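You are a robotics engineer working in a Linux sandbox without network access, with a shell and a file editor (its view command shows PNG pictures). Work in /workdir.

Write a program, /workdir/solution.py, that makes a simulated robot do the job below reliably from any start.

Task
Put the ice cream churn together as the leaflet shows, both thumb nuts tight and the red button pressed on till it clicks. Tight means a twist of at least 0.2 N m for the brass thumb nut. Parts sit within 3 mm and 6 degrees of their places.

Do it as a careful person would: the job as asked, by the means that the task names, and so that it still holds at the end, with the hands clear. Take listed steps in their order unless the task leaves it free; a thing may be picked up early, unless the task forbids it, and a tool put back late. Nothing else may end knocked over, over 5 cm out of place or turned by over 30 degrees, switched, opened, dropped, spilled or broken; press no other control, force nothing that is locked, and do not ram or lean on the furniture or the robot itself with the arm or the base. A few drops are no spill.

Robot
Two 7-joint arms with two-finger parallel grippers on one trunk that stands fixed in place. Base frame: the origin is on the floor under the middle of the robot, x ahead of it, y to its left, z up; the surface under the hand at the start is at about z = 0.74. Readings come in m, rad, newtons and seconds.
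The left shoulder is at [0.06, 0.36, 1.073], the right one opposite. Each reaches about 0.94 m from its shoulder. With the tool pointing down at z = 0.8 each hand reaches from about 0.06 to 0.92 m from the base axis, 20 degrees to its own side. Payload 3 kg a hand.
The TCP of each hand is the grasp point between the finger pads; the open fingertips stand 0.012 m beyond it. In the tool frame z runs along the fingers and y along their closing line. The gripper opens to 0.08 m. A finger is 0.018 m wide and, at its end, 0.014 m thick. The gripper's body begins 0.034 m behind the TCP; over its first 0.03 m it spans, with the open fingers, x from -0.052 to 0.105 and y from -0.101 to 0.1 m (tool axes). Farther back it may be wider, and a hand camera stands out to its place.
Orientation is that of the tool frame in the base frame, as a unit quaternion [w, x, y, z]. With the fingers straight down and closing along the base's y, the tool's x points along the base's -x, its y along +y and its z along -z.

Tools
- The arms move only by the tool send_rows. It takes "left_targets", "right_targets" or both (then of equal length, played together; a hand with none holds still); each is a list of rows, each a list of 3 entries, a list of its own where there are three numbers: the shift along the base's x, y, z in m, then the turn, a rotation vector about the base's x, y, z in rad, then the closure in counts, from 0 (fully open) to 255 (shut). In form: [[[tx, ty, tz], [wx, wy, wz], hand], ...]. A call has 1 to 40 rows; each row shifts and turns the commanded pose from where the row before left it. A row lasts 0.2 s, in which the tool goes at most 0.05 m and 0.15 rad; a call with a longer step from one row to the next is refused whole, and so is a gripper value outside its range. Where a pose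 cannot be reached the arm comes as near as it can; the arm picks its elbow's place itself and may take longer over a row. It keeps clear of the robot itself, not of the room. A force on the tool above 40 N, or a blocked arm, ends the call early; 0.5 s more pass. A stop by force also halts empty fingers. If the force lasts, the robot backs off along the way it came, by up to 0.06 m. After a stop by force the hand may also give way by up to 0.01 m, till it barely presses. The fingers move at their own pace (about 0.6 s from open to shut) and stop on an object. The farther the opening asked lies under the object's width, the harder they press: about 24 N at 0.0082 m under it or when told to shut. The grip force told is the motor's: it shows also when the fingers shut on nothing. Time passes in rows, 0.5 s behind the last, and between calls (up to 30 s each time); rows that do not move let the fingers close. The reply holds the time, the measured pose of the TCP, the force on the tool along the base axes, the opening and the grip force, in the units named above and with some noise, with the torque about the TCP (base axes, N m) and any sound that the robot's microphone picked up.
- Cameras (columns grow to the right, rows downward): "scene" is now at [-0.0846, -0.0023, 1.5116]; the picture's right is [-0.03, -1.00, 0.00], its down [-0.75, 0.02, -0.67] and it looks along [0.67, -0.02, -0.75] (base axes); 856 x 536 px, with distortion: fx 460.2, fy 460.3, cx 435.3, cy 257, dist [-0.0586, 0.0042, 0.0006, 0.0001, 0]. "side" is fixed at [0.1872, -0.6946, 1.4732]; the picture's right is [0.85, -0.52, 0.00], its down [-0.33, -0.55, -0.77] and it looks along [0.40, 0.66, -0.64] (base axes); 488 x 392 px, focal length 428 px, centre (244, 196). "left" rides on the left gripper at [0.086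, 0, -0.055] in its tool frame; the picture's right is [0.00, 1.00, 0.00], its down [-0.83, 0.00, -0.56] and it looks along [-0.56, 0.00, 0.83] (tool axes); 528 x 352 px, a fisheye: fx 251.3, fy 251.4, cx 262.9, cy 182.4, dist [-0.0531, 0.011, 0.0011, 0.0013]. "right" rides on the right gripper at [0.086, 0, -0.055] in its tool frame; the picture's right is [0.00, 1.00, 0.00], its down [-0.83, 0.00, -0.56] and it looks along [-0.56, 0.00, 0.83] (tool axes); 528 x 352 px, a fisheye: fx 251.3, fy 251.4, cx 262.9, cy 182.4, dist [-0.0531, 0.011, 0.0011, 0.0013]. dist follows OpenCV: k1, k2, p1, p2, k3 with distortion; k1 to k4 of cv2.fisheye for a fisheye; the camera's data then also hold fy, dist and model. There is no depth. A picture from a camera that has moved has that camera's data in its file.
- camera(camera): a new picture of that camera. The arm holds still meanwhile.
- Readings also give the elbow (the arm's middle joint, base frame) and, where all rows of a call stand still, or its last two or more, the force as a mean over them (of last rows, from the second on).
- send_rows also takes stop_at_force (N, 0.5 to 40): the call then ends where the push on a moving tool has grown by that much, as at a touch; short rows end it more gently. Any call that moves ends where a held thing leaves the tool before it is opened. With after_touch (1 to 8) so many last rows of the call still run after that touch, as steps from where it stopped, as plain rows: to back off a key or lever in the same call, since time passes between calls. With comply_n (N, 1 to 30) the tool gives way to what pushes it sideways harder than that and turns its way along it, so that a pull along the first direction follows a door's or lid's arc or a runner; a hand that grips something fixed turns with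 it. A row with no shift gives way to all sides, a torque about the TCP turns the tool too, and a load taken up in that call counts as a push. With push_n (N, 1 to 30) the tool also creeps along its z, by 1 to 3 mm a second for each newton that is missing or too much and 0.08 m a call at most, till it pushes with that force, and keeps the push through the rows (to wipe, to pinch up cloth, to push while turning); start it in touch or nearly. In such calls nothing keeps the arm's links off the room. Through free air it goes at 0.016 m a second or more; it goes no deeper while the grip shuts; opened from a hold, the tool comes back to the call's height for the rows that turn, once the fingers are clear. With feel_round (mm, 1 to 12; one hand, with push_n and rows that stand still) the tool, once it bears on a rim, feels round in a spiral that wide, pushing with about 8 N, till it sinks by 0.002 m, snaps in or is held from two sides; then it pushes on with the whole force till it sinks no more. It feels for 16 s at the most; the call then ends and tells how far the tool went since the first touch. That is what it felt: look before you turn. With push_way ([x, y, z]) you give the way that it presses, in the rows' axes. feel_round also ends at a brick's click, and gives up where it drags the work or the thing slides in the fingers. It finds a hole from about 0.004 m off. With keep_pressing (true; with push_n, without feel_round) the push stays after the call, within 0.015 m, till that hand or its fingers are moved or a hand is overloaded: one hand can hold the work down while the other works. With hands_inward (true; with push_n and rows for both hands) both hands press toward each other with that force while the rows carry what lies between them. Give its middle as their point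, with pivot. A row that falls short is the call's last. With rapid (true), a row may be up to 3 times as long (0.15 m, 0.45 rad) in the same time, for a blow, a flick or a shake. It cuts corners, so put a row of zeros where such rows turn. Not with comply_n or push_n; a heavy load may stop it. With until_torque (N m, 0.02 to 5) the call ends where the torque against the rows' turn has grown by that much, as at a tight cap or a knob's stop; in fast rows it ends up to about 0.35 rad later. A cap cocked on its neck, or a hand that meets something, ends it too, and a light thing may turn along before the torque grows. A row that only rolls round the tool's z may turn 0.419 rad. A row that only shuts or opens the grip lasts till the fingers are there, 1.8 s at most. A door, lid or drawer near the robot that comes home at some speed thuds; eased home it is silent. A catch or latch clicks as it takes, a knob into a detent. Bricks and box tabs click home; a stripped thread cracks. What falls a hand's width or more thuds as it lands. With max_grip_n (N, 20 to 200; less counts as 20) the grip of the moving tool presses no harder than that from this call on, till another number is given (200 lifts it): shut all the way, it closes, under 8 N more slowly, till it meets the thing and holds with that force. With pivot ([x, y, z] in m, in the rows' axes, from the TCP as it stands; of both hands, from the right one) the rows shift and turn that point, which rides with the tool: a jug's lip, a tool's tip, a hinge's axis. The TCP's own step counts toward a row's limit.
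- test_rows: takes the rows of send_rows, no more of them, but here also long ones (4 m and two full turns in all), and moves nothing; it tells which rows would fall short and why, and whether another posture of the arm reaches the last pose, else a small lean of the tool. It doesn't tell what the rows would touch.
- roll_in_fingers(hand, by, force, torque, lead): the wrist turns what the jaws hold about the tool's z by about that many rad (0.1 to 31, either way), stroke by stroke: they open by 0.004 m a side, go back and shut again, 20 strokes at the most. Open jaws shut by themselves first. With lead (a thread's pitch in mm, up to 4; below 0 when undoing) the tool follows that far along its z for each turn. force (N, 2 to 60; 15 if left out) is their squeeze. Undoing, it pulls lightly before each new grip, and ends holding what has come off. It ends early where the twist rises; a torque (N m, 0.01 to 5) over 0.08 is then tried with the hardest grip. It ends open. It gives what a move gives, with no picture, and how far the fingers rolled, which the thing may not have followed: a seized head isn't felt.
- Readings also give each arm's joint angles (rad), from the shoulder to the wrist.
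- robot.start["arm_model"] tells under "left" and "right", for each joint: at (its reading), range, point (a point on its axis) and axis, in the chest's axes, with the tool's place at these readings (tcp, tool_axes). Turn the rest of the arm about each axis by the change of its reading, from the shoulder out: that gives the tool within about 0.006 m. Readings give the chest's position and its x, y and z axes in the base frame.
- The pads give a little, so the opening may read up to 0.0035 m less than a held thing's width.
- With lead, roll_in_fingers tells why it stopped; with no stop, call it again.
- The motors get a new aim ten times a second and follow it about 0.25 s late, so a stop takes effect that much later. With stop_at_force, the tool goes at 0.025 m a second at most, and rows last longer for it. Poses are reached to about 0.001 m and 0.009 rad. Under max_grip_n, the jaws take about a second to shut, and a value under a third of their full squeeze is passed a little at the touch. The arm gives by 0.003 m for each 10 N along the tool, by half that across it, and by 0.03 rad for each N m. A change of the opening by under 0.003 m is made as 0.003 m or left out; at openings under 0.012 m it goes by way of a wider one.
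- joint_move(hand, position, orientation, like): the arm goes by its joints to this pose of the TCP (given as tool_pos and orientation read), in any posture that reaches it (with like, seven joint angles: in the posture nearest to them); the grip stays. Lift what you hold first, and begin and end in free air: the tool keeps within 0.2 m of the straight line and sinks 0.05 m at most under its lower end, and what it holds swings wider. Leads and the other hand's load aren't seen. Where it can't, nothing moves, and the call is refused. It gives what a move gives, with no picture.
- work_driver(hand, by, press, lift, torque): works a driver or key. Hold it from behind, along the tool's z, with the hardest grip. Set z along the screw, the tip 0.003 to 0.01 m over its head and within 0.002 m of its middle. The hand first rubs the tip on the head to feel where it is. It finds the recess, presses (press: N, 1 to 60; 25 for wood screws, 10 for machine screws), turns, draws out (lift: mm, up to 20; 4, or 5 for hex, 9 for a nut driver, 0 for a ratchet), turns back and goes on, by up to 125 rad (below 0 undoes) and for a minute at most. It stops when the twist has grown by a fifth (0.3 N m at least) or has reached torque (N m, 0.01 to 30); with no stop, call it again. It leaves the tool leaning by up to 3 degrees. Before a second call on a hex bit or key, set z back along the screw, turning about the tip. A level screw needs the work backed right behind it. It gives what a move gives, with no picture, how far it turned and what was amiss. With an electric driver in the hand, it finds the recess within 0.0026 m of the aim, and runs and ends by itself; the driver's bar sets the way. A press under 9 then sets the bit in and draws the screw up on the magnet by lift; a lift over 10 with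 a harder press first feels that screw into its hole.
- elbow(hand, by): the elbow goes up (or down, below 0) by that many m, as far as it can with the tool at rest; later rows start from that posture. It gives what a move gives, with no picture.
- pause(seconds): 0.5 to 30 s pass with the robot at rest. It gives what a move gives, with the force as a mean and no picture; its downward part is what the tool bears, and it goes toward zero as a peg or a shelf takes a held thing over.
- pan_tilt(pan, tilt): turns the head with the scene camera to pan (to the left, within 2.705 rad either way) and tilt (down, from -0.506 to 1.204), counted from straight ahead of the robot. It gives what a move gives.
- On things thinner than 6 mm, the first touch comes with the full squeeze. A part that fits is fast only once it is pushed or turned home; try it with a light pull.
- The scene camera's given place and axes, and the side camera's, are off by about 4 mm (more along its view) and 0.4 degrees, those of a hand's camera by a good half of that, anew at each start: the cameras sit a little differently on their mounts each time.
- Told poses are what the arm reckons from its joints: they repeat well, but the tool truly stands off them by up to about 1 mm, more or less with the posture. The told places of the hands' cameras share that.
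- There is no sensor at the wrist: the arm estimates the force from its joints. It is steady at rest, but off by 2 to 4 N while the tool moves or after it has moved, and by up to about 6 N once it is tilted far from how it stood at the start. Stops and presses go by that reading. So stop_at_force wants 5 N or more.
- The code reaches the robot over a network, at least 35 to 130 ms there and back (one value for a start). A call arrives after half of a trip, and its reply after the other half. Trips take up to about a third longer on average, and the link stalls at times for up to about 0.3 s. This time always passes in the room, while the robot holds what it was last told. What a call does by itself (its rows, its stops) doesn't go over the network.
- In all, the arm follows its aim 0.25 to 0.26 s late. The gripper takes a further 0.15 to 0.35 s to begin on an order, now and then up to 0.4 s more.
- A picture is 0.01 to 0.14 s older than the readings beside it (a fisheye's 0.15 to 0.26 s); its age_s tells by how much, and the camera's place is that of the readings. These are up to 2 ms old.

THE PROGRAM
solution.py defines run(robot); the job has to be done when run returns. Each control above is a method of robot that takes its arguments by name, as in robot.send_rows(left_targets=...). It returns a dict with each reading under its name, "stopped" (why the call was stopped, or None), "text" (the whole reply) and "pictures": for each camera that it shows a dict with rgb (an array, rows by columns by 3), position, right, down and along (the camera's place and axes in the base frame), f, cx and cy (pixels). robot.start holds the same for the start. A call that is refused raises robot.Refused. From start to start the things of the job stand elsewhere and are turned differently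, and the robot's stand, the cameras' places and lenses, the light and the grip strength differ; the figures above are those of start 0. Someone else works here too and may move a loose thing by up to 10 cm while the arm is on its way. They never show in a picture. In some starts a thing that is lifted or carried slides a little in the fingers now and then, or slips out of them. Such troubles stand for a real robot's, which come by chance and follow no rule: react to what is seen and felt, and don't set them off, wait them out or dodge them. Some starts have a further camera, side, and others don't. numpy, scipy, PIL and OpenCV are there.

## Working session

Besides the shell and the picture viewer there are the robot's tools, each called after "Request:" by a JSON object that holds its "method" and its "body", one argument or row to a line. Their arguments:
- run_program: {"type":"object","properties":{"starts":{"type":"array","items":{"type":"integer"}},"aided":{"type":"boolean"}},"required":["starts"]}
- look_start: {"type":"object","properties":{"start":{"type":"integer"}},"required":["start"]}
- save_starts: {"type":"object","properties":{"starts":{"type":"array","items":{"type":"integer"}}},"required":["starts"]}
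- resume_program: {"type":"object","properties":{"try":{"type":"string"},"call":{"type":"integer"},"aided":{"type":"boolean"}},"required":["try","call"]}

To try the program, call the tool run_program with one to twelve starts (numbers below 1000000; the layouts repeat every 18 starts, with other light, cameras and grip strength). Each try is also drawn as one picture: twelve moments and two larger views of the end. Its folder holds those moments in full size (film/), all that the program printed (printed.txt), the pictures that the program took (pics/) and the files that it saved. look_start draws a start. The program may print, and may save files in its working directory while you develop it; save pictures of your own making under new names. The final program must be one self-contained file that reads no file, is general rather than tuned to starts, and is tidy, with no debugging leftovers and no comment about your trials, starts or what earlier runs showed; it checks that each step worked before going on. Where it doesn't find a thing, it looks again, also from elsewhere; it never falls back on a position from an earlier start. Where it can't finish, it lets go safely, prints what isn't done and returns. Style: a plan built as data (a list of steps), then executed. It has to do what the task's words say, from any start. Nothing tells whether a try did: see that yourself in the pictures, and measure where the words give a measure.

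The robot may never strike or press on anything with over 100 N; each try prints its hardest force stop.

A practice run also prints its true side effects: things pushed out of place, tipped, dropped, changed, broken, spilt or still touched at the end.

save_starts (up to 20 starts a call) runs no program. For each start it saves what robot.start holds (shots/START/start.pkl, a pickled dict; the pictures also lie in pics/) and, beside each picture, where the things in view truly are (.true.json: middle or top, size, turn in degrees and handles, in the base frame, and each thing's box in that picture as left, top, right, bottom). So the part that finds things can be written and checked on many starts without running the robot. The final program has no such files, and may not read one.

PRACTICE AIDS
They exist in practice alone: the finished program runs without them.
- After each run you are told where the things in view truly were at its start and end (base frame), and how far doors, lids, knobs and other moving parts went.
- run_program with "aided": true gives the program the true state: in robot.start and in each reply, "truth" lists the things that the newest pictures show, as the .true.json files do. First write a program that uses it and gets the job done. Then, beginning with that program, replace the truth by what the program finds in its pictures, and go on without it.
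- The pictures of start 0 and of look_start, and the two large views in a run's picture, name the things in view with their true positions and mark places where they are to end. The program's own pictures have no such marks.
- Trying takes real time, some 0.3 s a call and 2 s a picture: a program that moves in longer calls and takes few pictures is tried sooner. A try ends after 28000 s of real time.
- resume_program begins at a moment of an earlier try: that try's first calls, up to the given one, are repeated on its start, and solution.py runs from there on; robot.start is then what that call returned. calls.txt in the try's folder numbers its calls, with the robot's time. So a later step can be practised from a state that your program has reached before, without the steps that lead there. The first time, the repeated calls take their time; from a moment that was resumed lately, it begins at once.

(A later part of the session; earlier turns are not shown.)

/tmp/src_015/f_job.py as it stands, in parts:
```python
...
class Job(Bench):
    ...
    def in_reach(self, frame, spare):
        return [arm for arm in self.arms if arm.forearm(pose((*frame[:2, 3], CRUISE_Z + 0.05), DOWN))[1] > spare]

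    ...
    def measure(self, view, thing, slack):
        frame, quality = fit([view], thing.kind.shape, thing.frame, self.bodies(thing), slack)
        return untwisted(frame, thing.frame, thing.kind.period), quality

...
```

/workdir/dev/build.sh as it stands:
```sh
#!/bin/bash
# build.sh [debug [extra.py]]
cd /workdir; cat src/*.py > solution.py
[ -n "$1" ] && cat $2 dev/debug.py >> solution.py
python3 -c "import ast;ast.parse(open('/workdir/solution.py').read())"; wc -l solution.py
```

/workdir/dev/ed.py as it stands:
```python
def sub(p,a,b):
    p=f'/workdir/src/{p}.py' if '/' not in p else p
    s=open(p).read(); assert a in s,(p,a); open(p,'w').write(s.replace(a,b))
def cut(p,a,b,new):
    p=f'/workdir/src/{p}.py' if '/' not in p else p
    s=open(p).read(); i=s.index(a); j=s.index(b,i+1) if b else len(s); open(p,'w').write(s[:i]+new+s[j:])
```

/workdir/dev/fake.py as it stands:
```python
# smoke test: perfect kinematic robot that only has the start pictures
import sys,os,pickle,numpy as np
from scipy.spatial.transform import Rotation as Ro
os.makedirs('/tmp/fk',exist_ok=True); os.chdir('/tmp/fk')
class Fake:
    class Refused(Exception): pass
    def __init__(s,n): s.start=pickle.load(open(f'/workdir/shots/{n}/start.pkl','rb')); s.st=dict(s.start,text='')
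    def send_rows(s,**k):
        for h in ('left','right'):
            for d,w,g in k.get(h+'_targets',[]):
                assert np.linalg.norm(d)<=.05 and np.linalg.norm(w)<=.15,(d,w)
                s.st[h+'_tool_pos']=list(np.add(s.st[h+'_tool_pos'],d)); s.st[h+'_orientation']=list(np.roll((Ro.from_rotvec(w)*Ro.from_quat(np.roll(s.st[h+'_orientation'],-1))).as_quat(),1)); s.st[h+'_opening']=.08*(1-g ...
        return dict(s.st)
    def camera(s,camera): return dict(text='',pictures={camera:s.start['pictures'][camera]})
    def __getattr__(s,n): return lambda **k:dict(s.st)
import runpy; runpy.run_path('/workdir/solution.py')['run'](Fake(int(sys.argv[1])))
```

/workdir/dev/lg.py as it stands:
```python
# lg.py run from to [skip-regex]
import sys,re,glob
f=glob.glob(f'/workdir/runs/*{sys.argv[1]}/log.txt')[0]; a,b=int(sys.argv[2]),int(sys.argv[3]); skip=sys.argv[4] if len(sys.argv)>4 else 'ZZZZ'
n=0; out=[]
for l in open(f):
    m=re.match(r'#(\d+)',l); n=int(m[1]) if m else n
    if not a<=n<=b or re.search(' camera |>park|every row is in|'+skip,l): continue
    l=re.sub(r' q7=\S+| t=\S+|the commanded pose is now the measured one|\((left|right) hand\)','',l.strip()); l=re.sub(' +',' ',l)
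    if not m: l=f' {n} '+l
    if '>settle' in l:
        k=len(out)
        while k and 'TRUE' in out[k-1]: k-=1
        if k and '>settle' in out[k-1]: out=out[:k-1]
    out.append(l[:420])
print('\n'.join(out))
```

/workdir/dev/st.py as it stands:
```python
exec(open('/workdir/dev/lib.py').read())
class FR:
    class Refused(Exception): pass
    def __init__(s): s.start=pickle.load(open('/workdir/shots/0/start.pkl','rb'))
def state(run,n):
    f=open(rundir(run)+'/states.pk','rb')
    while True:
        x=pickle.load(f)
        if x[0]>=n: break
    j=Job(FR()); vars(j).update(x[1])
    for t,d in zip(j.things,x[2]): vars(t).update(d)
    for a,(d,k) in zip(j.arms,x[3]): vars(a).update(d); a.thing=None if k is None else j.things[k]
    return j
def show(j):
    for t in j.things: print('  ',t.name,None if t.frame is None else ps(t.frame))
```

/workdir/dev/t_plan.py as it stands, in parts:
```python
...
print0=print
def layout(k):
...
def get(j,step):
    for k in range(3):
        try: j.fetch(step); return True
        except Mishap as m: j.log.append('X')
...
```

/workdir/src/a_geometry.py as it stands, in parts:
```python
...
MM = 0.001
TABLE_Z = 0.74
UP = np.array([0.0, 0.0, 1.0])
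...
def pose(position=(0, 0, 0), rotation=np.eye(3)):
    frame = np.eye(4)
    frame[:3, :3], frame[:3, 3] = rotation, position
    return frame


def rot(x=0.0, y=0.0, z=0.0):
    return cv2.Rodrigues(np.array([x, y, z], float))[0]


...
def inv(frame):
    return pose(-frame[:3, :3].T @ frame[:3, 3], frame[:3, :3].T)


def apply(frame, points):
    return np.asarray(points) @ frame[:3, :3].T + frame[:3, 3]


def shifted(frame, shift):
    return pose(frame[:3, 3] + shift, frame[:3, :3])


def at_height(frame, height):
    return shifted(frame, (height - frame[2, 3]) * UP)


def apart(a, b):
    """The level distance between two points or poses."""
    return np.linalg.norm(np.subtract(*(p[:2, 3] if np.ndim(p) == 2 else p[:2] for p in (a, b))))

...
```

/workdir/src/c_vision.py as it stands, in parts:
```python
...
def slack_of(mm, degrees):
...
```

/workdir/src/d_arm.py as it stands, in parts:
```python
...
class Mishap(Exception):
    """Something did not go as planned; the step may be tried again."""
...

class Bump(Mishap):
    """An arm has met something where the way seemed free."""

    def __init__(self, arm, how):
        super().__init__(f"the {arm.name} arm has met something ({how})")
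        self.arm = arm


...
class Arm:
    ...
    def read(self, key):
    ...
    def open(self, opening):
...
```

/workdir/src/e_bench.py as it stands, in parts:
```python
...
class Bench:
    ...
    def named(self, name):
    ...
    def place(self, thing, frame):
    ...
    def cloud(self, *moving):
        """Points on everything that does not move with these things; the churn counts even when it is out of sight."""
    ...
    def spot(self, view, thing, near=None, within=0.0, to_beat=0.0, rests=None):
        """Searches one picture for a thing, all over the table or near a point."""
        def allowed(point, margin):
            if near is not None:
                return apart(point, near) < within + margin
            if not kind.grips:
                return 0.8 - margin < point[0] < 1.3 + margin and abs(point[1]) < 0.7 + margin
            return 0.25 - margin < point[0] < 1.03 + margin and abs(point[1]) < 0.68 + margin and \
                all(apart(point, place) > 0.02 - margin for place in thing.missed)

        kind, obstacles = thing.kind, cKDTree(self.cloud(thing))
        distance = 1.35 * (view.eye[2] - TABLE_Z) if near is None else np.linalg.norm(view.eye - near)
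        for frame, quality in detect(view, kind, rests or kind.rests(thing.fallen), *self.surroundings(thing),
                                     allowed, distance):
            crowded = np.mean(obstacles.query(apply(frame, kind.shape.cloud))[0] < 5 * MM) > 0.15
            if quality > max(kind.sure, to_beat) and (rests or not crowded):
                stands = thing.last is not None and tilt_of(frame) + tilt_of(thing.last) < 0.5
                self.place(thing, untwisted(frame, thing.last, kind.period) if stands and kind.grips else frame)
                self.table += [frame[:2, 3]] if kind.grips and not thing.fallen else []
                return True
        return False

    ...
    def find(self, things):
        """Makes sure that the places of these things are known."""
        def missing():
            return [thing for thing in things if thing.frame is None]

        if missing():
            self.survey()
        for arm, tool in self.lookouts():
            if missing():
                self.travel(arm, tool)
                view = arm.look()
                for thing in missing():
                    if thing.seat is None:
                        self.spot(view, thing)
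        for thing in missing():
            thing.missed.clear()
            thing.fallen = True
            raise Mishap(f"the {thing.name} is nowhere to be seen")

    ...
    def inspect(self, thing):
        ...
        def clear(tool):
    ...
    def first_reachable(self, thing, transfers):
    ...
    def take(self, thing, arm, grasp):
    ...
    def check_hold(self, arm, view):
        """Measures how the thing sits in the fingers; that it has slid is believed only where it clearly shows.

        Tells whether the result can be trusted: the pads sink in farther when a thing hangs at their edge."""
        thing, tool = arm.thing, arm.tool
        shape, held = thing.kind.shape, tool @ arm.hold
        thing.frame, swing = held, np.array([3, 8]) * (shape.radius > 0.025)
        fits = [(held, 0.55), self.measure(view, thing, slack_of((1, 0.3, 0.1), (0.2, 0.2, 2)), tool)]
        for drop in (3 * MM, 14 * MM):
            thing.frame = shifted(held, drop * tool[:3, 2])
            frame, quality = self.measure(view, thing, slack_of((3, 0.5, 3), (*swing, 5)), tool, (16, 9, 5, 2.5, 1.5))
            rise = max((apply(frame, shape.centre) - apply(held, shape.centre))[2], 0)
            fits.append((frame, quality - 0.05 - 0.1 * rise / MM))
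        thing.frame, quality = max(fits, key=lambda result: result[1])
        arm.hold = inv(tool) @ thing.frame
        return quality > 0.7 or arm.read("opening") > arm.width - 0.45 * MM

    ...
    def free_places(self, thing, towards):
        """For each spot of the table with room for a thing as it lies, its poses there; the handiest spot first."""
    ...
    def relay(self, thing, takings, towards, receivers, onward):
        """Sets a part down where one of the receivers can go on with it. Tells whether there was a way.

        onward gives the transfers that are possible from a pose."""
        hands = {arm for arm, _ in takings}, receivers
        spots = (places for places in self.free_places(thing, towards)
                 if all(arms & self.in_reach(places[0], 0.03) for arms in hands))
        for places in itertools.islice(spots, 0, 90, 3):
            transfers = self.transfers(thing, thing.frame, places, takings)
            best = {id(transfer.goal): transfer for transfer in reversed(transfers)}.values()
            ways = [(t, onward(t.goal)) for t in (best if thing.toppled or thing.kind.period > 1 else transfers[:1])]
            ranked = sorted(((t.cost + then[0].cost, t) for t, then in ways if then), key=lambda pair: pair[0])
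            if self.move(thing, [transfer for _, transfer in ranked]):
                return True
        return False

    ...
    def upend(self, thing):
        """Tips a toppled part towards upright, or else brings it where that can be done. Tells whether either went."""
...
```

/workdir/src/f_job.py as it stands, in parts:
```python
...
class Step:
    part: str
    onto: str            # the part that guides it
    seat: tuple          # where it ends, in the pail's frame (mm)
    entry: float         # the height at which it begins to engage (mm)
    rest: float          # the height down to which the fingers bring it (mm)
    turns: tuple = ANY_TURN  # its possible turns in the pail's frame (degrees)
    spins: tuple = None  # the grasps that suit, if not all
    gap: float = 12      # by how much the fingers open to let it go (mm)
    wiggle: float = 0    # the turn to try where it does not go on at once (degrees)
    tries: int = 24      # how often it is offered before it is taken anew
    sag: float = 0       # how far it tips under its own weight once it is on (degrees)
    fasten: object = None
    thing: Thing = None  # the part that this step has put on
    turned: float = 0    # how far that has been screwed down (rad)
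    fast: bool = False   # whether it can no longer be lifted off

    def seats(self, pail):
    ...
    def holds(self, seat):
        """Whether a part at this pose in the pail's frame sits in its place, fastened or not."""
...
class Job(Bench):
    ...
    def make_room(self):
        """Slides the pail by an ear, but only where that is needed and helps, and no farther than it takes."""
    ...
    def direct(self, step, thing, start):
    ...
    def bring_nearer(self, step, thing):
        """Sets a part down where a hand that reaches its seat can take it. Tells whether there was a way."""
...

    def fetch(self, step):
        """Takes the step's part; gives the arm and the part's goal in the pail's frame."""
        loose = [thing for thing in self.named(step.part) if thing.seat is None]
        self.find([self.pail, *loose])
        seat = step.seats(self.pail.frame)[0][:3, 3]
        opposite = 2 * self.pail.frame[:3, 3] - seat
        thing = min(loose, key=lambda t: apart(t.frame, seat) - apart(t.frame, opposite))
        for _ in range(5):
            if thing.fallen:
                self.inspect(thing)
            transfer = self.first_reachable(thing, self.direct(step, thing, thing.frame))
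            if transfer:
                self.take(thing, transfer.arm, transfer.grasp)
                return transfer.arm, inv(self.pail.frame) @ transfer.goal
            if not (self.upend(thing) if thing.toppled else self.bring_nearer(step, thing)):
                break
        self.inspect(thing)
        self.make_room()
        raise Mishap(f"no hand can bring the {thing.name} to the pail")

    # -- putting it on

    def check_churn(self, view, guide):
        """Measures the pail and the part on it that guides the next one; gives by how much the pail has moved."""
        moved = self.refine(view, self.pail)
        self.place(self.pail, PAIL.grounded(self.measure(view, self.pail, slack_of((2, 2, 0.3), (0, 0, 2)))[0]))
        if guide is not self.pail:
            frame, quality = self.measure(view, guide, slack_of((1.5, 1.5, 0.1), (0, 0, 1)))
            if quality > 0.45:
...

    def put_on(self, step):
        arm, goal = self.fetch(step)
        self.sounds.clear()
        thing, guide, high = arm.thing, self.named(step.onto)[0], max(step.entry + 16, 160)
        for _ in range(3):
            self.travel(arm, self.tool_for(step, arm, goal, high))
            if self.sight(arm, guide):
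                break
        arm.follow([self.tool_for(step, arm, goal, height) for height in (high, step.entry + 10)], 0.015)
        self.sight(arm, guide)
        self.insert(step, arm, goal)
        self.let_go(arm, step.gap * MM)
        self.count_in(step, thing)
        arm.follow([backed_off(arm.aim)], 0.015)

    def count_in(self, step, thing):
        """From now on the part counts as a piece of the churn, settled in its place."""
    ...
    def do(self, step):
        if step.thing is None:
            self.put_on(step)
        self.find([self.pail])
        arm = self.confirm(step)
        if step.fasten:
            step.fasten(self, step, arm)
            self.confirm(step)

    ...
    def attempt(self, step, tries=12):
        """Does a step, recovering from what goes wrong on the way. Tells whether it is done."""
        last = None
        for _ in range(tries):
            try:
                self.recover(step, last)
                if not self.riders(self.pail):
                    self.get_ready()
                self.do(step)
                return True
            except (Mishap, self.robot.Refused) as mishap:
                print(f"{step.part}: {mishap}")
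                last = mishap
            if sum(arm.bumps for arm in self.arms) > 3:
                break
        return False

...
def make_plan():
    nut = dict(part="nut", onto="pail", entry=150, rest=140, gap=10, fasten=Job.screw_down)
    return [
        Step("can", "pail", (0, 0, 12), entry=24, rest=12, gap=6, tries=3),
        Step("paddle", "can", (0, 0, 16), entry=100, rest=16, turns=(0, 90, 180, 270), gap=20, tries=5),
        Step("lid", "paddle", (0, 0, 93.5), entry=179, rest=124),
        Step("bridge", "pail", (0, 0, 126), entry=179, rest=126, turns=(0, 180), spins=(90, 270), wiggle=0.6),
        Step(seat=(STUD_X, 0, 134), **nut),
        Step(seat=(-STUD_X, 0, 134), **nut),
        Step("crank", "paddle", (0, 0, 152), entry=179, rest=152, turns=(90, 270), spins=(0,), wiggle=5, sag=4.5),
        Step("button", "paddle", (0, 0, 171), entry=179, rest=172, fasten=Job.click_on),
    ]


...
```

```bash
cd /workdir && python3 dev/lg.py 029_start142 28 60 | cut -c1-220 | head -90; cat dev/t_plan.py
```

```text
#28 put_on>fetch>take {left: 3} (604.0,405.3,116.9) F[2.1,0.7,-0.1] Tz-0.04 o=27.9 g=0.0
 29 fit refine can q=0.94 (643.4,396.1,0.5) yaw 0.8 tilt 0.0 d=[-0.3 0.5 0.5] r=[-0. -0. 0.2]
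#32 fetch>take>settle {left: 4} (602.9,406.6,92.2) F[1.2,0.6,0.3] Tz0.03 o=27.9 g=0.1
#33 fetch>take>shut {left: 1,max_grip_n: 200} (602.9,406.5,92.2) F[1.5,0.7,0.6] Tz0.05 o=3.4 g=35.8
#34 put_on>fetch>take {left: 1} (602.9,406.5,92.2) F[1.4,0.5,0.4] Tz0.04 o=3.4 g=34.8
 35 fit take can q=0.78 (643.5,395.2,0.3) yaw 1.4 tilt 0.1 d=[ 0.2 -0.9 0.3] r=[-0.1 -0.1 0.8]
#36 put_on>travel {left: 40} (641.2,-52.3,201.1) F[0.9,-0.2,-2.1] Tz-0.06 o=3.1 g=35.6
 36 TRUE can (679,-66) z 107..196 yaw 113.0 tilt 1
#37 put_on>travel {left: 10} (642.0,-58.6,251.7) F[1.1,0.0,-3.5] Tz-0.07 o=2.8 g=34.8
 37 TRUE can (677,-72) z 147..243 yaw 116.0 tilt 4
 38 fit check_hold can q=0.09 (678.8,-71.9,159.1) yaw -2.9 tilt 0.8 d=[-0. -1.6 0. ] r=[ 0.5 -0.3 -1.1]
 38 fit check_hold can q=0.81 (675.1,-70.5,152.3) yaw -6.5 tilt 4.1 d=[3.1 0.2 1.7] r=[ 3.9 -0.6 2.5]
 38 fit check_hold can q=0.84 (675.1,-70.7,152.2) yaw -2.4 tilt 4.1 d=[ 0.2 0.9 -9.2] r=[ 3.9 -0.5 -1.6]
 38 fit refine pail q=0.92 (681.4,-71.5,0.6) yaw 116.0 tilt 0.0 d=[ 0.1 -0.2 0.6] r=[-0. -0. -0.]
 38 fit check_churn pail q=0.94 (681.5,-71.6,0.3) yaw 116.0 tilt 0.0 d=[ 0. -0.1 0.3] r=[-0. -0. 0.]
#39 put_on {left: 11} (641.8,-60.0,132.2) F[1.0,-0.7,-0.4] Tz-0.09 o=0.0 g=27.0 stopped in row 10 : the held thing left the tool; 
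 39 TRUE can (681,-72) z 12..100 yaw 117.0 tilt 0
 39 PRINT can: the can is not in the fingers
#40 trace>look_at>travel {left: 7} (681.5,-72.9,280.1) F[0.6,0.1,-2.4] Tz-0.06 o=0.0 g=26.7
#41 travel>_o>open {left: 1} (681.5,-72.8,280.2) F[0.6,0.1,-2.4] Tz-0.06 o=79.7 g=0.1
 42 fit refine pail q=0.81 (681.3,-71.0,-0.1) yaw 116.0 tilt 0.0 d=[-0.2 0.6 -0.1] r=[-0. 0. 0.]
 42 detect can 0.3s 0.71 (681.0,-67.9,16.6) yaw 116.7 tilt 2.0; 0.70 (680.5,-68.2,16.3) yaw 116.3 tilt 2.0
#43 inspect>look_at>travel {left: 6} (680.7,-70.6,235.3) F[1.6,0.0,-0.4] Tz-0.01 o=79.7 g=0.1
 44 fit refine pail q=0.88 (681.8,-71.0,-0.1) yaw 116.1 tilt 0.0 d=[ 0.5 -0.1 -0.1] r=[-0. 0. 0.]
 44 detect can 0.9s 0.31 (680.9,-73.8,0.0) yaw 4.7 tilt 0.0; 0.27 (676.7,-75.9,0.0) yaw 4.2 tilt 0.0
 44 detect can 3.3s 0.31 (680.9,-73.8,0.0) yaw 4.7 tilt 0.0; 0.27 (676.7,-75.9,0.0) yaw 4.2 tilt 0.0
 44 detect crank 0.6s 0.94 (558.5,113.7,0.0) yaw -34.7 tilt 0.0
#45 inspect>look_at>travel {left: 7} (680.9,-69.2,155.0) F[1.4,-0.2,-1.7] Tz-0.03 o=79.7 g=0.0
 46 fit refine can q=0.78 (681.7,-69.7,12.8) yaw 2.2 tilt 0.8 d=[ 0.3 -0.9 -3.7] r=[-1.1 -0.5 1.5]
 46 detect can 1.4s 0.54 (681.3,-71.9,0.0) yaw -0.7 tilt 0.0; 0.32 (714.9,-69.1,44.4) yaw -65.1 tilt 91.1
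 46 detect crank 0.5s 0.89 (558.0,114.1,0.0) yaw -34.6 tilt 0.0; 0.88 (558.0,114.1,0.0) yaw -34.6 tilt 0.0
#47 inspect>look_at>travel {left: 4} (680.9,-70.2,155.1) F[2.3,-0.1,-1.5] Tz-0.02 o=79.7 g=0.0
 48 fit refine can q=0.79 (681.9,-69.8,13.3) yaw 1.1 tilt 0.9 d=[ 0.2 -0.1 0.4] r=[ 0.1 -0.1 0.4]
 48 detect can 1.5s 0.54 (681.4,-72.1,0.0) yaw -2.9 tilt 0.0; 0.33 (713.4,-69.9,46.9) yaw -62.5 tilt 92.7
 48 detect crank 0.5s 0.88 (557.9,114.2,0.0) yaw -34.6 tilt 0.0; 0.87 (557.9,114.2,0.0) yaw -34.6 tilt 0.0
 48 PRINT can: no hand can bring the can to the pail
#49 inspect>look_at>travel {left: 6} (681.0,-70.6,235.2) F[2.3,0.3,-1.9] Tz-0.06 o=79.7 g=0.1
 50 fit refine pail q=0.88 (681.5,-70.9,-0.3) yaw 116.1 tilt 0.0 d=[-0.3 0.1 -0.3] r=[0. 0. 0.]
 50 detect can 0.7s 0.30 (680.4,-73.6,0.0) yaw 4.8 tilt 0.0; 0.12 (677.8,-53.9,0.0) yaw 6.0 tilt 0.0
 50 detect can 3.0s 0.30 (680.4,-73.6,0.0) yaw 4.8 tilt 0.0; 0.26 (697.8,-39.9,42.4) yaw -27.8 tilt 88.5
 50 detect crank 0.5s 0.91 (558.0,113.9,0.0) yaw -34.6 tilt 0.0
#51 inspect>look_at>travel {left: 7} (681.3,-70.2,154.8) F[1.2,0.4,-1.6] Tz0.05 o=79.7 g=0.1
 52 fit refine can q=0.78 (681.9,-69.6,13.0) yaw -0.9 tilt 0.9 d=[-0. 0.1 -0.3] r=[-0. -0. -1.5]
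 52 detect can 1.6s 0.57 (681.4,-71.9,0.0) yaw -1.2 tilt 0.0; 0.30 (714.0,-70.5,46.4) yaw -64.3 tilt 92.3
 52 detect crank 0.5s 0.88 (557.8,114.2,0.0) yaw -34.6 tilt 0.0; 0.87 (557.8,114.2,0.0) yaw -34.6 tilt 0.0
#53 inspect>look_at>travel {left: 4} (681.3,-70.2,154.9) F[1.2,0.3,-1.6] Tz0.06 o=79.7 g=0.0
 54 fit refine can q=0.78 (682.2,-69.8,12.9) yaw 0.2 tilt 0.9 d=[ 0.2 -0.1 -0.1] r=[-0. -0. -0.4]
 54 detect can 1.5s 0.58 (681.6,-72.0,0.0) yaw -1.0 tilt 0.0; 0.27 (713.9,-69.6,45.8) yaw -63.7 tilt 92.0
 54 detect crank 0.5s 0.87 (558.0,114.0,0.0) yaw -34.5 tilt 0.0; 0.86 (558.0,114.0,0.0) yaw -34.5 tilt 0.0
 54 PRINT can: no hand can bring the can to the pail
#55 inspect>look_at>travel {left: 6} (681.0,-70.3,234.6) F[1.3,0.5,0.3] Tz0.01 o=79.7 g=0.1
 56 fit refine pail q=0.90 (681.8,-71.1,-0.2) yaw 116.1 tilt 0.0 d=[ 0.3 -0.1 -0.2] r=[-0. 0. 0.]
 56 detect can 0.8s 0.30 (678.4,-74.1,0.0) yaw -4.6 tilt 0.0; 0.18 (683.1,-55.3,0.0) yaw 3.6 tilt 0.0
 56 detect can 2.9s 0.31 (702.8,-44.4,48.0) yaw -32.4 tilt 93.5; 0.30 (678.4,-74.1,0.0) yaw -4.6 tilt 0.0
 56 detect crank 0.5s 0.94 (558.2,113.8,0.0) yaw -34.6 tilt 0.0
#57 inspect>look_at>travel {left: 7} (682.0,-70.3,154.8) F[-0.5,0.7,-0.8] Tz-0.04 o=79.7 g=0.0
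 58 fit refine can q=0.80 (681.7,-69.8,12.8) yaw -0.1 tilt 0.9 d=[-0.4 0. -0.2] r=[ 0. 0.1 -0.8]
 58 detect can 1.5s 0.59 (681.2,-72.0,0.0) yaw -0.1 tilt 0.0; 0.30 (714.6,-69.6,44.2) yaw -65.9 tilt 90.9
 58 detect crank 0.5s 0.88 (557.8,114.1,0.0) yaw -34.6 tilt 0.0; 0.87 (557.9,114.1,0.0) yaw -34.6 tilt 0.0
#59 inspect>look_at>travel {left: 4} (682.0,-70.2,154.9) F[-0.4,0.8,-0.6] Tz-0.05 o=79.7 g=0.1
 60 fit refine can q=0.78 (681.7,-69.8,12.8) yaw 0.1 tilt 0.8 d=[ 0. -0. 0.1] r=[-0. 0. -0.6]
 60 detect can 1.5s 0.60 (681.3,-71.9,0.0) yaw 3.2 tilt 0.0; 0.35 (713.5,-70.9,47.4) yaw -63.9 tilt 93.0
 60 detect crank 0.5s 0.91 (557.9,114.1,0.0) yaw -34.6 tilt 0.0; 0.90 (557.9,114.1,0.0) yaw -34.6 tilt 0.0
 60 PRINT can: no hand can bring the can to the pail
# t_plan.py up|fall k0 k1: planning only, on the 18 layouts
exec(open('/workdir/dev/st.py').read())
import time,re
print0=print
def layout(k):
    d=sorted(glob.glob(f'/workdir/runs/018_start{k}')+glob.glob(f'/workdir/runs/020_start{k}'))[-1]
    n=next(int(l.split()[0][1:]) for l in open(d+'/log.txt') if 'inspect>look_at>look' in l)
    j=state(os.path.basename(d),n)
    for t in j.things: t.last=t.frame
    j.log=[]
    def take(th,arm,g): j.log.append(th.name[:2]+arm.name[0].upper()+('%.0f'%np.degrees(np.linalg.norm(arm.lean_and_yaw(th.frame@g.frame)[0]))).lstrip('0')); j.cur=th; j.g=g; arm.aim=th.frame@g.frame
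    def set_down(arm,goal):
        th=j.cur; t=tilt_of(goal)
        if t<.5: goal=upright(goal)
        else: goal=pose(goal[:3,3],rot(*(np.pi/2-t)*unit(np.cross(UP,goal[:3,2]))*(abs(t-np.pi/2)<.4))@goal[:3,:3])
        j.place(th,th.kind.shape.grounded(goal))
    j.take,j.set_down,j.inspect=take,set_down,lambda t:None
    j.first_reachable=lambda th,T:T[0] if T else None
    for a in j.arms: a.follow=lambda P,s:(j.log.append('slide%.0f'%(1e3*apart(P[-1]@inv(j.g.frame),j.pail.frame))),j.place(j.pail,P[-1]@inv(j.g.frame)))
    return j
def get(j,step):
    for k in range(3):
        try: j.fetch(step); return True
        except Mishap as m: j.log.append('X')
if __name__=='__main__':
  for k in range(int(sys.argv[2]),int(sys.argv[3])):
    j=layout(k); t0=time.process_time(); j.make_room(); rng=np.random.default_rng(k)
    for step in make_plan():
        if sys.argv[1]=='fall' and step.part not in('lid','bridge'):
            th=next(t for t in j.named(step.part) if t.seat is None); R=th.kind.rests(True)[1:3]; r=R[rng.integers(len(R))][0]
            mid=th.middle; th.frame=pose(mid*(1,1,0),rot(z=rng.uniform(0,7)))@shifted(r,-apply(r,th.kind.shape.centre)*(1,1,0)); th.fallen=True
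        ok=get(j,step); th=j.cur if ok else next(t for t in j.named(step.part) if t.seat is None)
        th.seat=inv(j.pail.frame)@at_height(step.seats(j.pail.frame)[0],TABLE_Z+step.seat[2]*MM); j.place(th,j.pail.frame@th.seat); j.log.append('|' if ok else 'FAIL|')
    print(k,' '.join(j.log).replace(' |','|'),'%.0fs'%(time.process_time()-t0),flush=True)
```

```bash
cd /workdir && cp -r src /tmp/src_029 && cat > /tmp/e1.py <<'EOF'
exec(open('/workdir/dev/ed.py').read())
# 1: a part that fell into its place
cut('f_job','    def fetch(self, step):','    # -- putting it on','''    def choose(self, step):
        """Finds the loose part that serves a step."""
        loose = [thing for thing in self.named(step.part) if thing.seat is None]
        self.find([self.pail, *loose])
        seat = step.seats(self.pail.frame)[0][:3, 3]
        opposite = 2 * self.pail.frame[:3, 3] - seat
        thing = min(loose, key=lambda t: apart(t.frame, seat) - apart(t.frame, opposite))
        if thing.fallen:
            self.inspect(thing)
        return thing

    def fetch(self, step, thing):
        """Takes the step's part; gives the arm and the part's goal in the pail's frame."""
        for _ in range(5):
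            transfer = self.first_reachable(thing, self.direct(step, thing, thing.frame))
            if transfer:
                self.take(thing, transfer.arm, transfer.grasp)
                return transfer.arm, inv(self.pail.frame) @ transfer.goal
            if not (self.upend(thing) if thing.toppled else self.bring_nearer(step, thing)):
                break
            if thing.fallen:
                self.inspect(thing)
        self.inspect(thing)
        self.make_room()
        raise Impasse(f"no hand can bring the {thing.name} to the pail")

''')
sub('f_job','''    def put_on(self, step):
        arm, goal = self.fetch(step)
        self.sounds.clear()
        thing, guide, high = arm.thing, self.named(step.onto)[0], max(step.entry + 16, 160)
''','''    def put_on(self, step, thing):
        arm, goal = self.fetch(step, thing)
        self.sounds.clear()
        guide, high = self.named(step.onto)[0], max(step.entry + 18, 160)
''')
sub('f_job','''        if step.thing is None:
            self.put_on(step)
''','''        if step.thing is None:
            thing = self.choose(step)
            if step.holds(inv(self.pail.frame) @ thing.frame):
                self.count_in(step, thing)
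            else:
                self.put_on(step, thing)
''')
sub('d_arm','''class Bump(Mishap):''','''class Impasse(Mishap):
    """A thorough search has not found a part, or no way to move it."""


class Bump(Mishap):''')
sub('e_bench','raise Mishap(f"the {thing.name} is nowhere to be seen")','raise Impasse(f"the {thing.name} is nowhere to be seen")')
sub('f_job','''        last = None
        for _ in range(tries):''','''        last, impasses = None, 0
        for _ in range(tries):''')
sub('f_job','''                last = mishap
            if sum(arm.bumps for arm in self.arms) > 3:''','''                last, impasses = mishap, impasses + isinstance(mishap, Impasse)
            if impasses > 3 or sum(arm.bumps for arm in self.arms) > 3:''')
# 2: table and relay
sub('e_bench','''                self.table += [frame[:2, 3]] if kind.grips and not thing.fallen else []
''','''                if kind.grips and not thing.fallen:
                    self.table.extend(apply(frame, kind.shape.corners[kind.shape.corners[:, 2] == 0])[:, :2])
''')
sub('e_bench','''        spots = (places for places in self.free_places(thing, towards)
                 if all(arms & self.in_reach(places[0], 0.03) for arms in hands))
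        for places in itertools.islice(spots, 0, 90, 3):
''','''        spots = list(itertools.islice((places for places in self.free_places(thing, towards)
                                       if all(arms & self.in_reach(places[0], 0.02) for arms in hands)), 90))
        for places in spots[::3] + spots[1::3] + spots[2::3]:
''')
# 3, 5: hold
cut('e_bench','        thing.frame, swing = held','            rise = max(','''        thing.frame, small = held, shape.radius < 0.025
        play = slack_of((0.8, 0.3, 4), (0, 0, 5)) if small else slack_of((3, 0.5, 3), (3, 8, 5))
        fits = [(held, 0.55), self.measure(view, thing, slack_of((1, 0.3, 0.1), (0.2, 0.2, 2)), tool)]
        for drop in (3, 14) if small else (3, 14, 24):
            thing.frame = shifted(held, -drop * MM * UP)
            frame, quality = self.measure(view, thing, play, tool, (16, 9, 5, 2.5, 1.5))
''')
sub('e_bench','quality - 0.05 - 0.1 * rise / MM','quality - 0.05 * (1 + small) - 0.1 * rise / MM')
EOF
python3 /tmp/e1.py && sed -n '/def put_on/,/def count_in/p' src/f_job.py && cat dev/t_hold2.py
```

```text
    def put_on(self, step, thing):
        arm, goal = self.fetch(step, thing)
        self.sounds.clear()
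        guide, high = self.named(step.onto)[0], max(step.entry + 18, 160)
        for _ in range(3):
            self.travel(arm, self.tool_for(step, arm, goal, high))
            if self.sight(arm, guide):
                break
        arm.follow([self.tool_for(step, arm, goal, height) for height in (high, step.entry + 10)], 0.015)
        self.sight(arm, guide)
        self.insert(step, arm, goal)
        self.let_go(arm, step.gap * MM)
        self.count_in(step, thing)
        arm.follow([backed_off(arm.aim)], 0.015)

    def count_in(self, step, thing):
# first check_hold after each take of a nut/button/crank/lid against the truth, with variants
exec(open('/workdir/dev/lib.py').read())
import re
cv2.setNumThreads(1)
part=sys.argv[1]; cases=[]
for d in sorted(glob.glob('/workdir/runs/02[0579]_*')):
    r=os.path.basename(d); T={}; n=0; last=[]
    for l in open(d+'/log.txt'):
        m=re.match(r'#(\d+)',l); n=int(m[1]) if m else n
        m=re.search(r'TRUE %s \((-?\d+),(-?\d+)\) z (-?\d+)\.\.(\d+) yaw \S+ tilt (\S+)'%part,l)
        if m: last=last+[[float(x) for x in m.groups()]]
        T[n]=last
    F=[f for f in fits_of(r) if f['name']==part]
    for a,b in zip(F,F[1:]):
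        if a['who']=='take' and b['who']=='check_hold' and tilt_of(a['after'])<.1 and tilt_of(b['before'])<.1:
            t=[t for t in T[b['n']] if apart(np.array(t)*MM,b['before'])<.02 and abs(t[2]*MM+TABLE_Z-b['before'][2,3])<.02]
            if t: t=t[-1]; cases.append((a,b,np.array([t[0],t[1],(t[2]+t[3])/2-7.8+740])*MM))
def grey(side):
    s=finger_shape(side); s.solids[0][0].colours[:]=UNKNOWN; return s
GREY=[grey(1),grey(-1)]
def go(a,b,pads,sl,gain,drop):
    shape=KINDS[part].shape; V=[]
    for f in (a,b):
        v=view_of(f); V.append(v)
        if pads: v.screens=[(g,T) for g,(s,T) in zip(GREY,v.screens)]+v.screens[2:]
    F,q0=fit(V[0],shape,a['before'],others_of(a),a['slack'])
    F=F if q0>.55 else a['before']; tool=b['screens'][2]; held=tool@inv(a['screens'][2])@F
    fits=[(held,.55),fit(V[1],shape,held,others_of(b),slack_of((1,.3,.1),(.2,.2,2)),tool)]
    for dr in (drop,14):
        F,q=fit(V[1],shape,shifted(held,-dr*MM*UP),others_of(b),slack_of(sl,(0,0,5)),tool,(16,9,5,2.5,1.5))
        fits.append((F,q-gain-.1*max((F-held)[2,3],0)/MM))
    F,q=max(fits,key=lambda x:x[1]); return F,q,q0,held
for var in ((0,(3,.5,3),.05,3),(1,(3,.5,3),.05,3),(1,(.5,.3,4),.1,3),(0,(.5,.3,4),.1,3)):
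    E=[];Q=[];S=[]
    for a,b,t in cases:
        F,q,q0,held=go(a,b,*var); R=b['screens'][2][:3,:3]; e=(F[:3,3]-t)@R/MM; s=(t-held[:3,3])@R/MM; E.append(e); Q.append((q0,q))
        if np.linalg.norm(s)>2.6 or np.linalg.norm(e)>2.6: S.append('%s slid %s err %s q%.2f'%(b['run'][1:].replace('_start','/'),s.round(1),e.round(1),q))
    print(var,len(E),'mean',np.mean(E,0),'sd',np.std(E,0),'q',np.percentile(Q,(5,50),axis=0).T.ravel()); print('    '+'\n    '.join(S))
```

```bash
cd /workdir && cat > /tmp/e2.py <<'EOF'
exec(open('/workdir/dev/ed.py').read())
sub('f_job','(high, step.entry + 10)','(high, step.entry + step.hover)')
sub('f_job','''    gap: float = 12      # by how''','''    hover: float = 10    # how far over the entry it is held for the last look (mm)
    gap: float = 12      # by how''')
sub('f_job','entry=179, rest=172, fasten','entry=179, rest=172, hover=18, fasten')
sub('/workdir/dev/t_plan.py','j.fetch(step)','j.fetch(step,j.choose(step))')
sub('/workdir/dev/t_plan.py','''    j.log=[]
''','''    j.log=[]; j.table=[p for t in [j.pail,*j.parts] for p in apply(t.frame,t.kind.shape.corners[t.kind.shape.corners[:,2]==0])[:,:2]]
''')
EOF
python3 /tmp/e2.py && dev/build.sh debug && (timeout 280 python3 dev/t_plan.py up 0 9 > /tmp/p1.txt 2>&1 & timeout 280 python3 dev/t_plan.py up 9 18 > /tmp/p2.txt 2>&1; wait; cat /tmp/p1.txt /tmp/p2.txt)
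```

```text
1782 solution.py
0 caL| paL| liL| brR| nuR15 nuR| nuR| crR| buR15 buL| 10s
1 caL| paL| liL| brR| nuR| nuR| crL crL| buR30 buL| 7s
2 caL| paL| liL| brR| nuL| nuR| crR| buR| 5s
3 paL slide63 caL| paL| liL| brR| nuL15 nuL| nuR| crL crL| buR| 17s
4 caL| paL| liL| brR brL| nuL| nuL| crR crL| buR buL| 14s
5 paR slide20 caL| paL paR| liR| brR| nuL| nuR| crR crR| buR| 15s
6 caL| paL| liL| brR| nuL| nuR| crL| buR| 5s
7 paR slide63 caL| paL| liL| brR15 brR| nuL| nuL| crR crR| buR| 18s
8 caL| paL| liL| brR brL| nuL| nuR| crR crL| buL| 26s
9 caL| paL| liL| brR| nuR| nuR| crR| buR| 6s
10 caL| paL| liL| brR brL| nuR nuL| nuR| crL| buL| 11s
11 caL| paL| liL| brR| nuL15 nuL| nuR| crR| buR| 7s
12 paL slide40 caL| paL30 paL| liL| brR| nuL| nuR| crR crR| buR15 buR| 16s
13 paR slide72 caR| paL| liL| brR| nuR nuL| nuR| crR crL| buR| 18s
14 caL| paL| liL| brR15 brR| nuR nuL| nuR| crL| buR15 buR| 14s
15 caL| paL| liL| brR| nuR nuL| nuR| crL| buR| 12s
16 paL slide209 caL| paL| liL15 liL| brR brR| nuL| nuL30 nuR| crL| buR| 55s
17 caL| paL| liL| brR| nuL15 nuL| nuR| crL| buR| 9s
```

```bash
cd /workdir && timeout 100 python3 -u dev/fake.py 2 | tail -5; grep -E "PRINT|Error|Trace" /tmp/fk/log.txt | tail; cat > dev/t_mc.py <<'EOF'
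# t_mc.py seed k k k: planning only, with parts moved and the pail turned
import sys; A=sys.argv[1:]
__name__='x'; exec(open('/workdir/dev/t_plan.py').read())
rng=np.random.default_rng(int(A[0]))
for k in map(int,A[1:]):
    j=layout(k); t0=time.process_time(); j.make_room()
    for step in make_plan():
        th=j.choose(step)
        if rng.random()<.5:
            ob=cKDTree(j.cloud(th)[:,:2])
            for _ in range(50):
                a=rng.uniform(0,7); d=rng.uniform(.03,.1)*np.array([np.cos(a),np.sin(a),0]); F=shifted(th.frame,d)
                if ob.query(apply(F,th.kind.shape.cloud)[:,:2])[0].min()>.02 and apart(F,j.pail.frame)>.09 and F[0,3]>.36:
                    j.place(th,F); j.log.append('m(%.0f,%.0f)'%tuple(F[:2,3]*1e3)); break
        ok=get(j,step); th=j.cur if ok else th
        th.seat=inv(j.pail.frame)@at_height(step.seats(j.pail.frame)[0],TABLE_Z+step.seat[2]*MM); j.place(th,j.pail.frame@th.seat); j.log.append('|' if ok else 'FAIL|')
        if step.part=='nut':
            c=pose(th.frame[:3,3]); j.place(j.pail,c@pose(rotation=rot(z=-rng.uniform(0,.25)))@inv(c)@j.pail.frame)
    print0(k,' '.join(j.log).replace(' |','|'),'%.0fs'%(time.process_time()-t0),flush=True)
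EOF
(nohup python3 dev/t_mc.py 1 $(seq 0 17) 16 16 > /tmp/mc1.txt 2>&1 &) ; echo started
```

```text
PRINT can: the can did not come between the fingers
PRINT can: the can did not come between the fingers
PRINT can: the can did not come between the fingers
PRINT can: the can did not come between the fingers
PRINT can: the can did not come between the fingers
started
```

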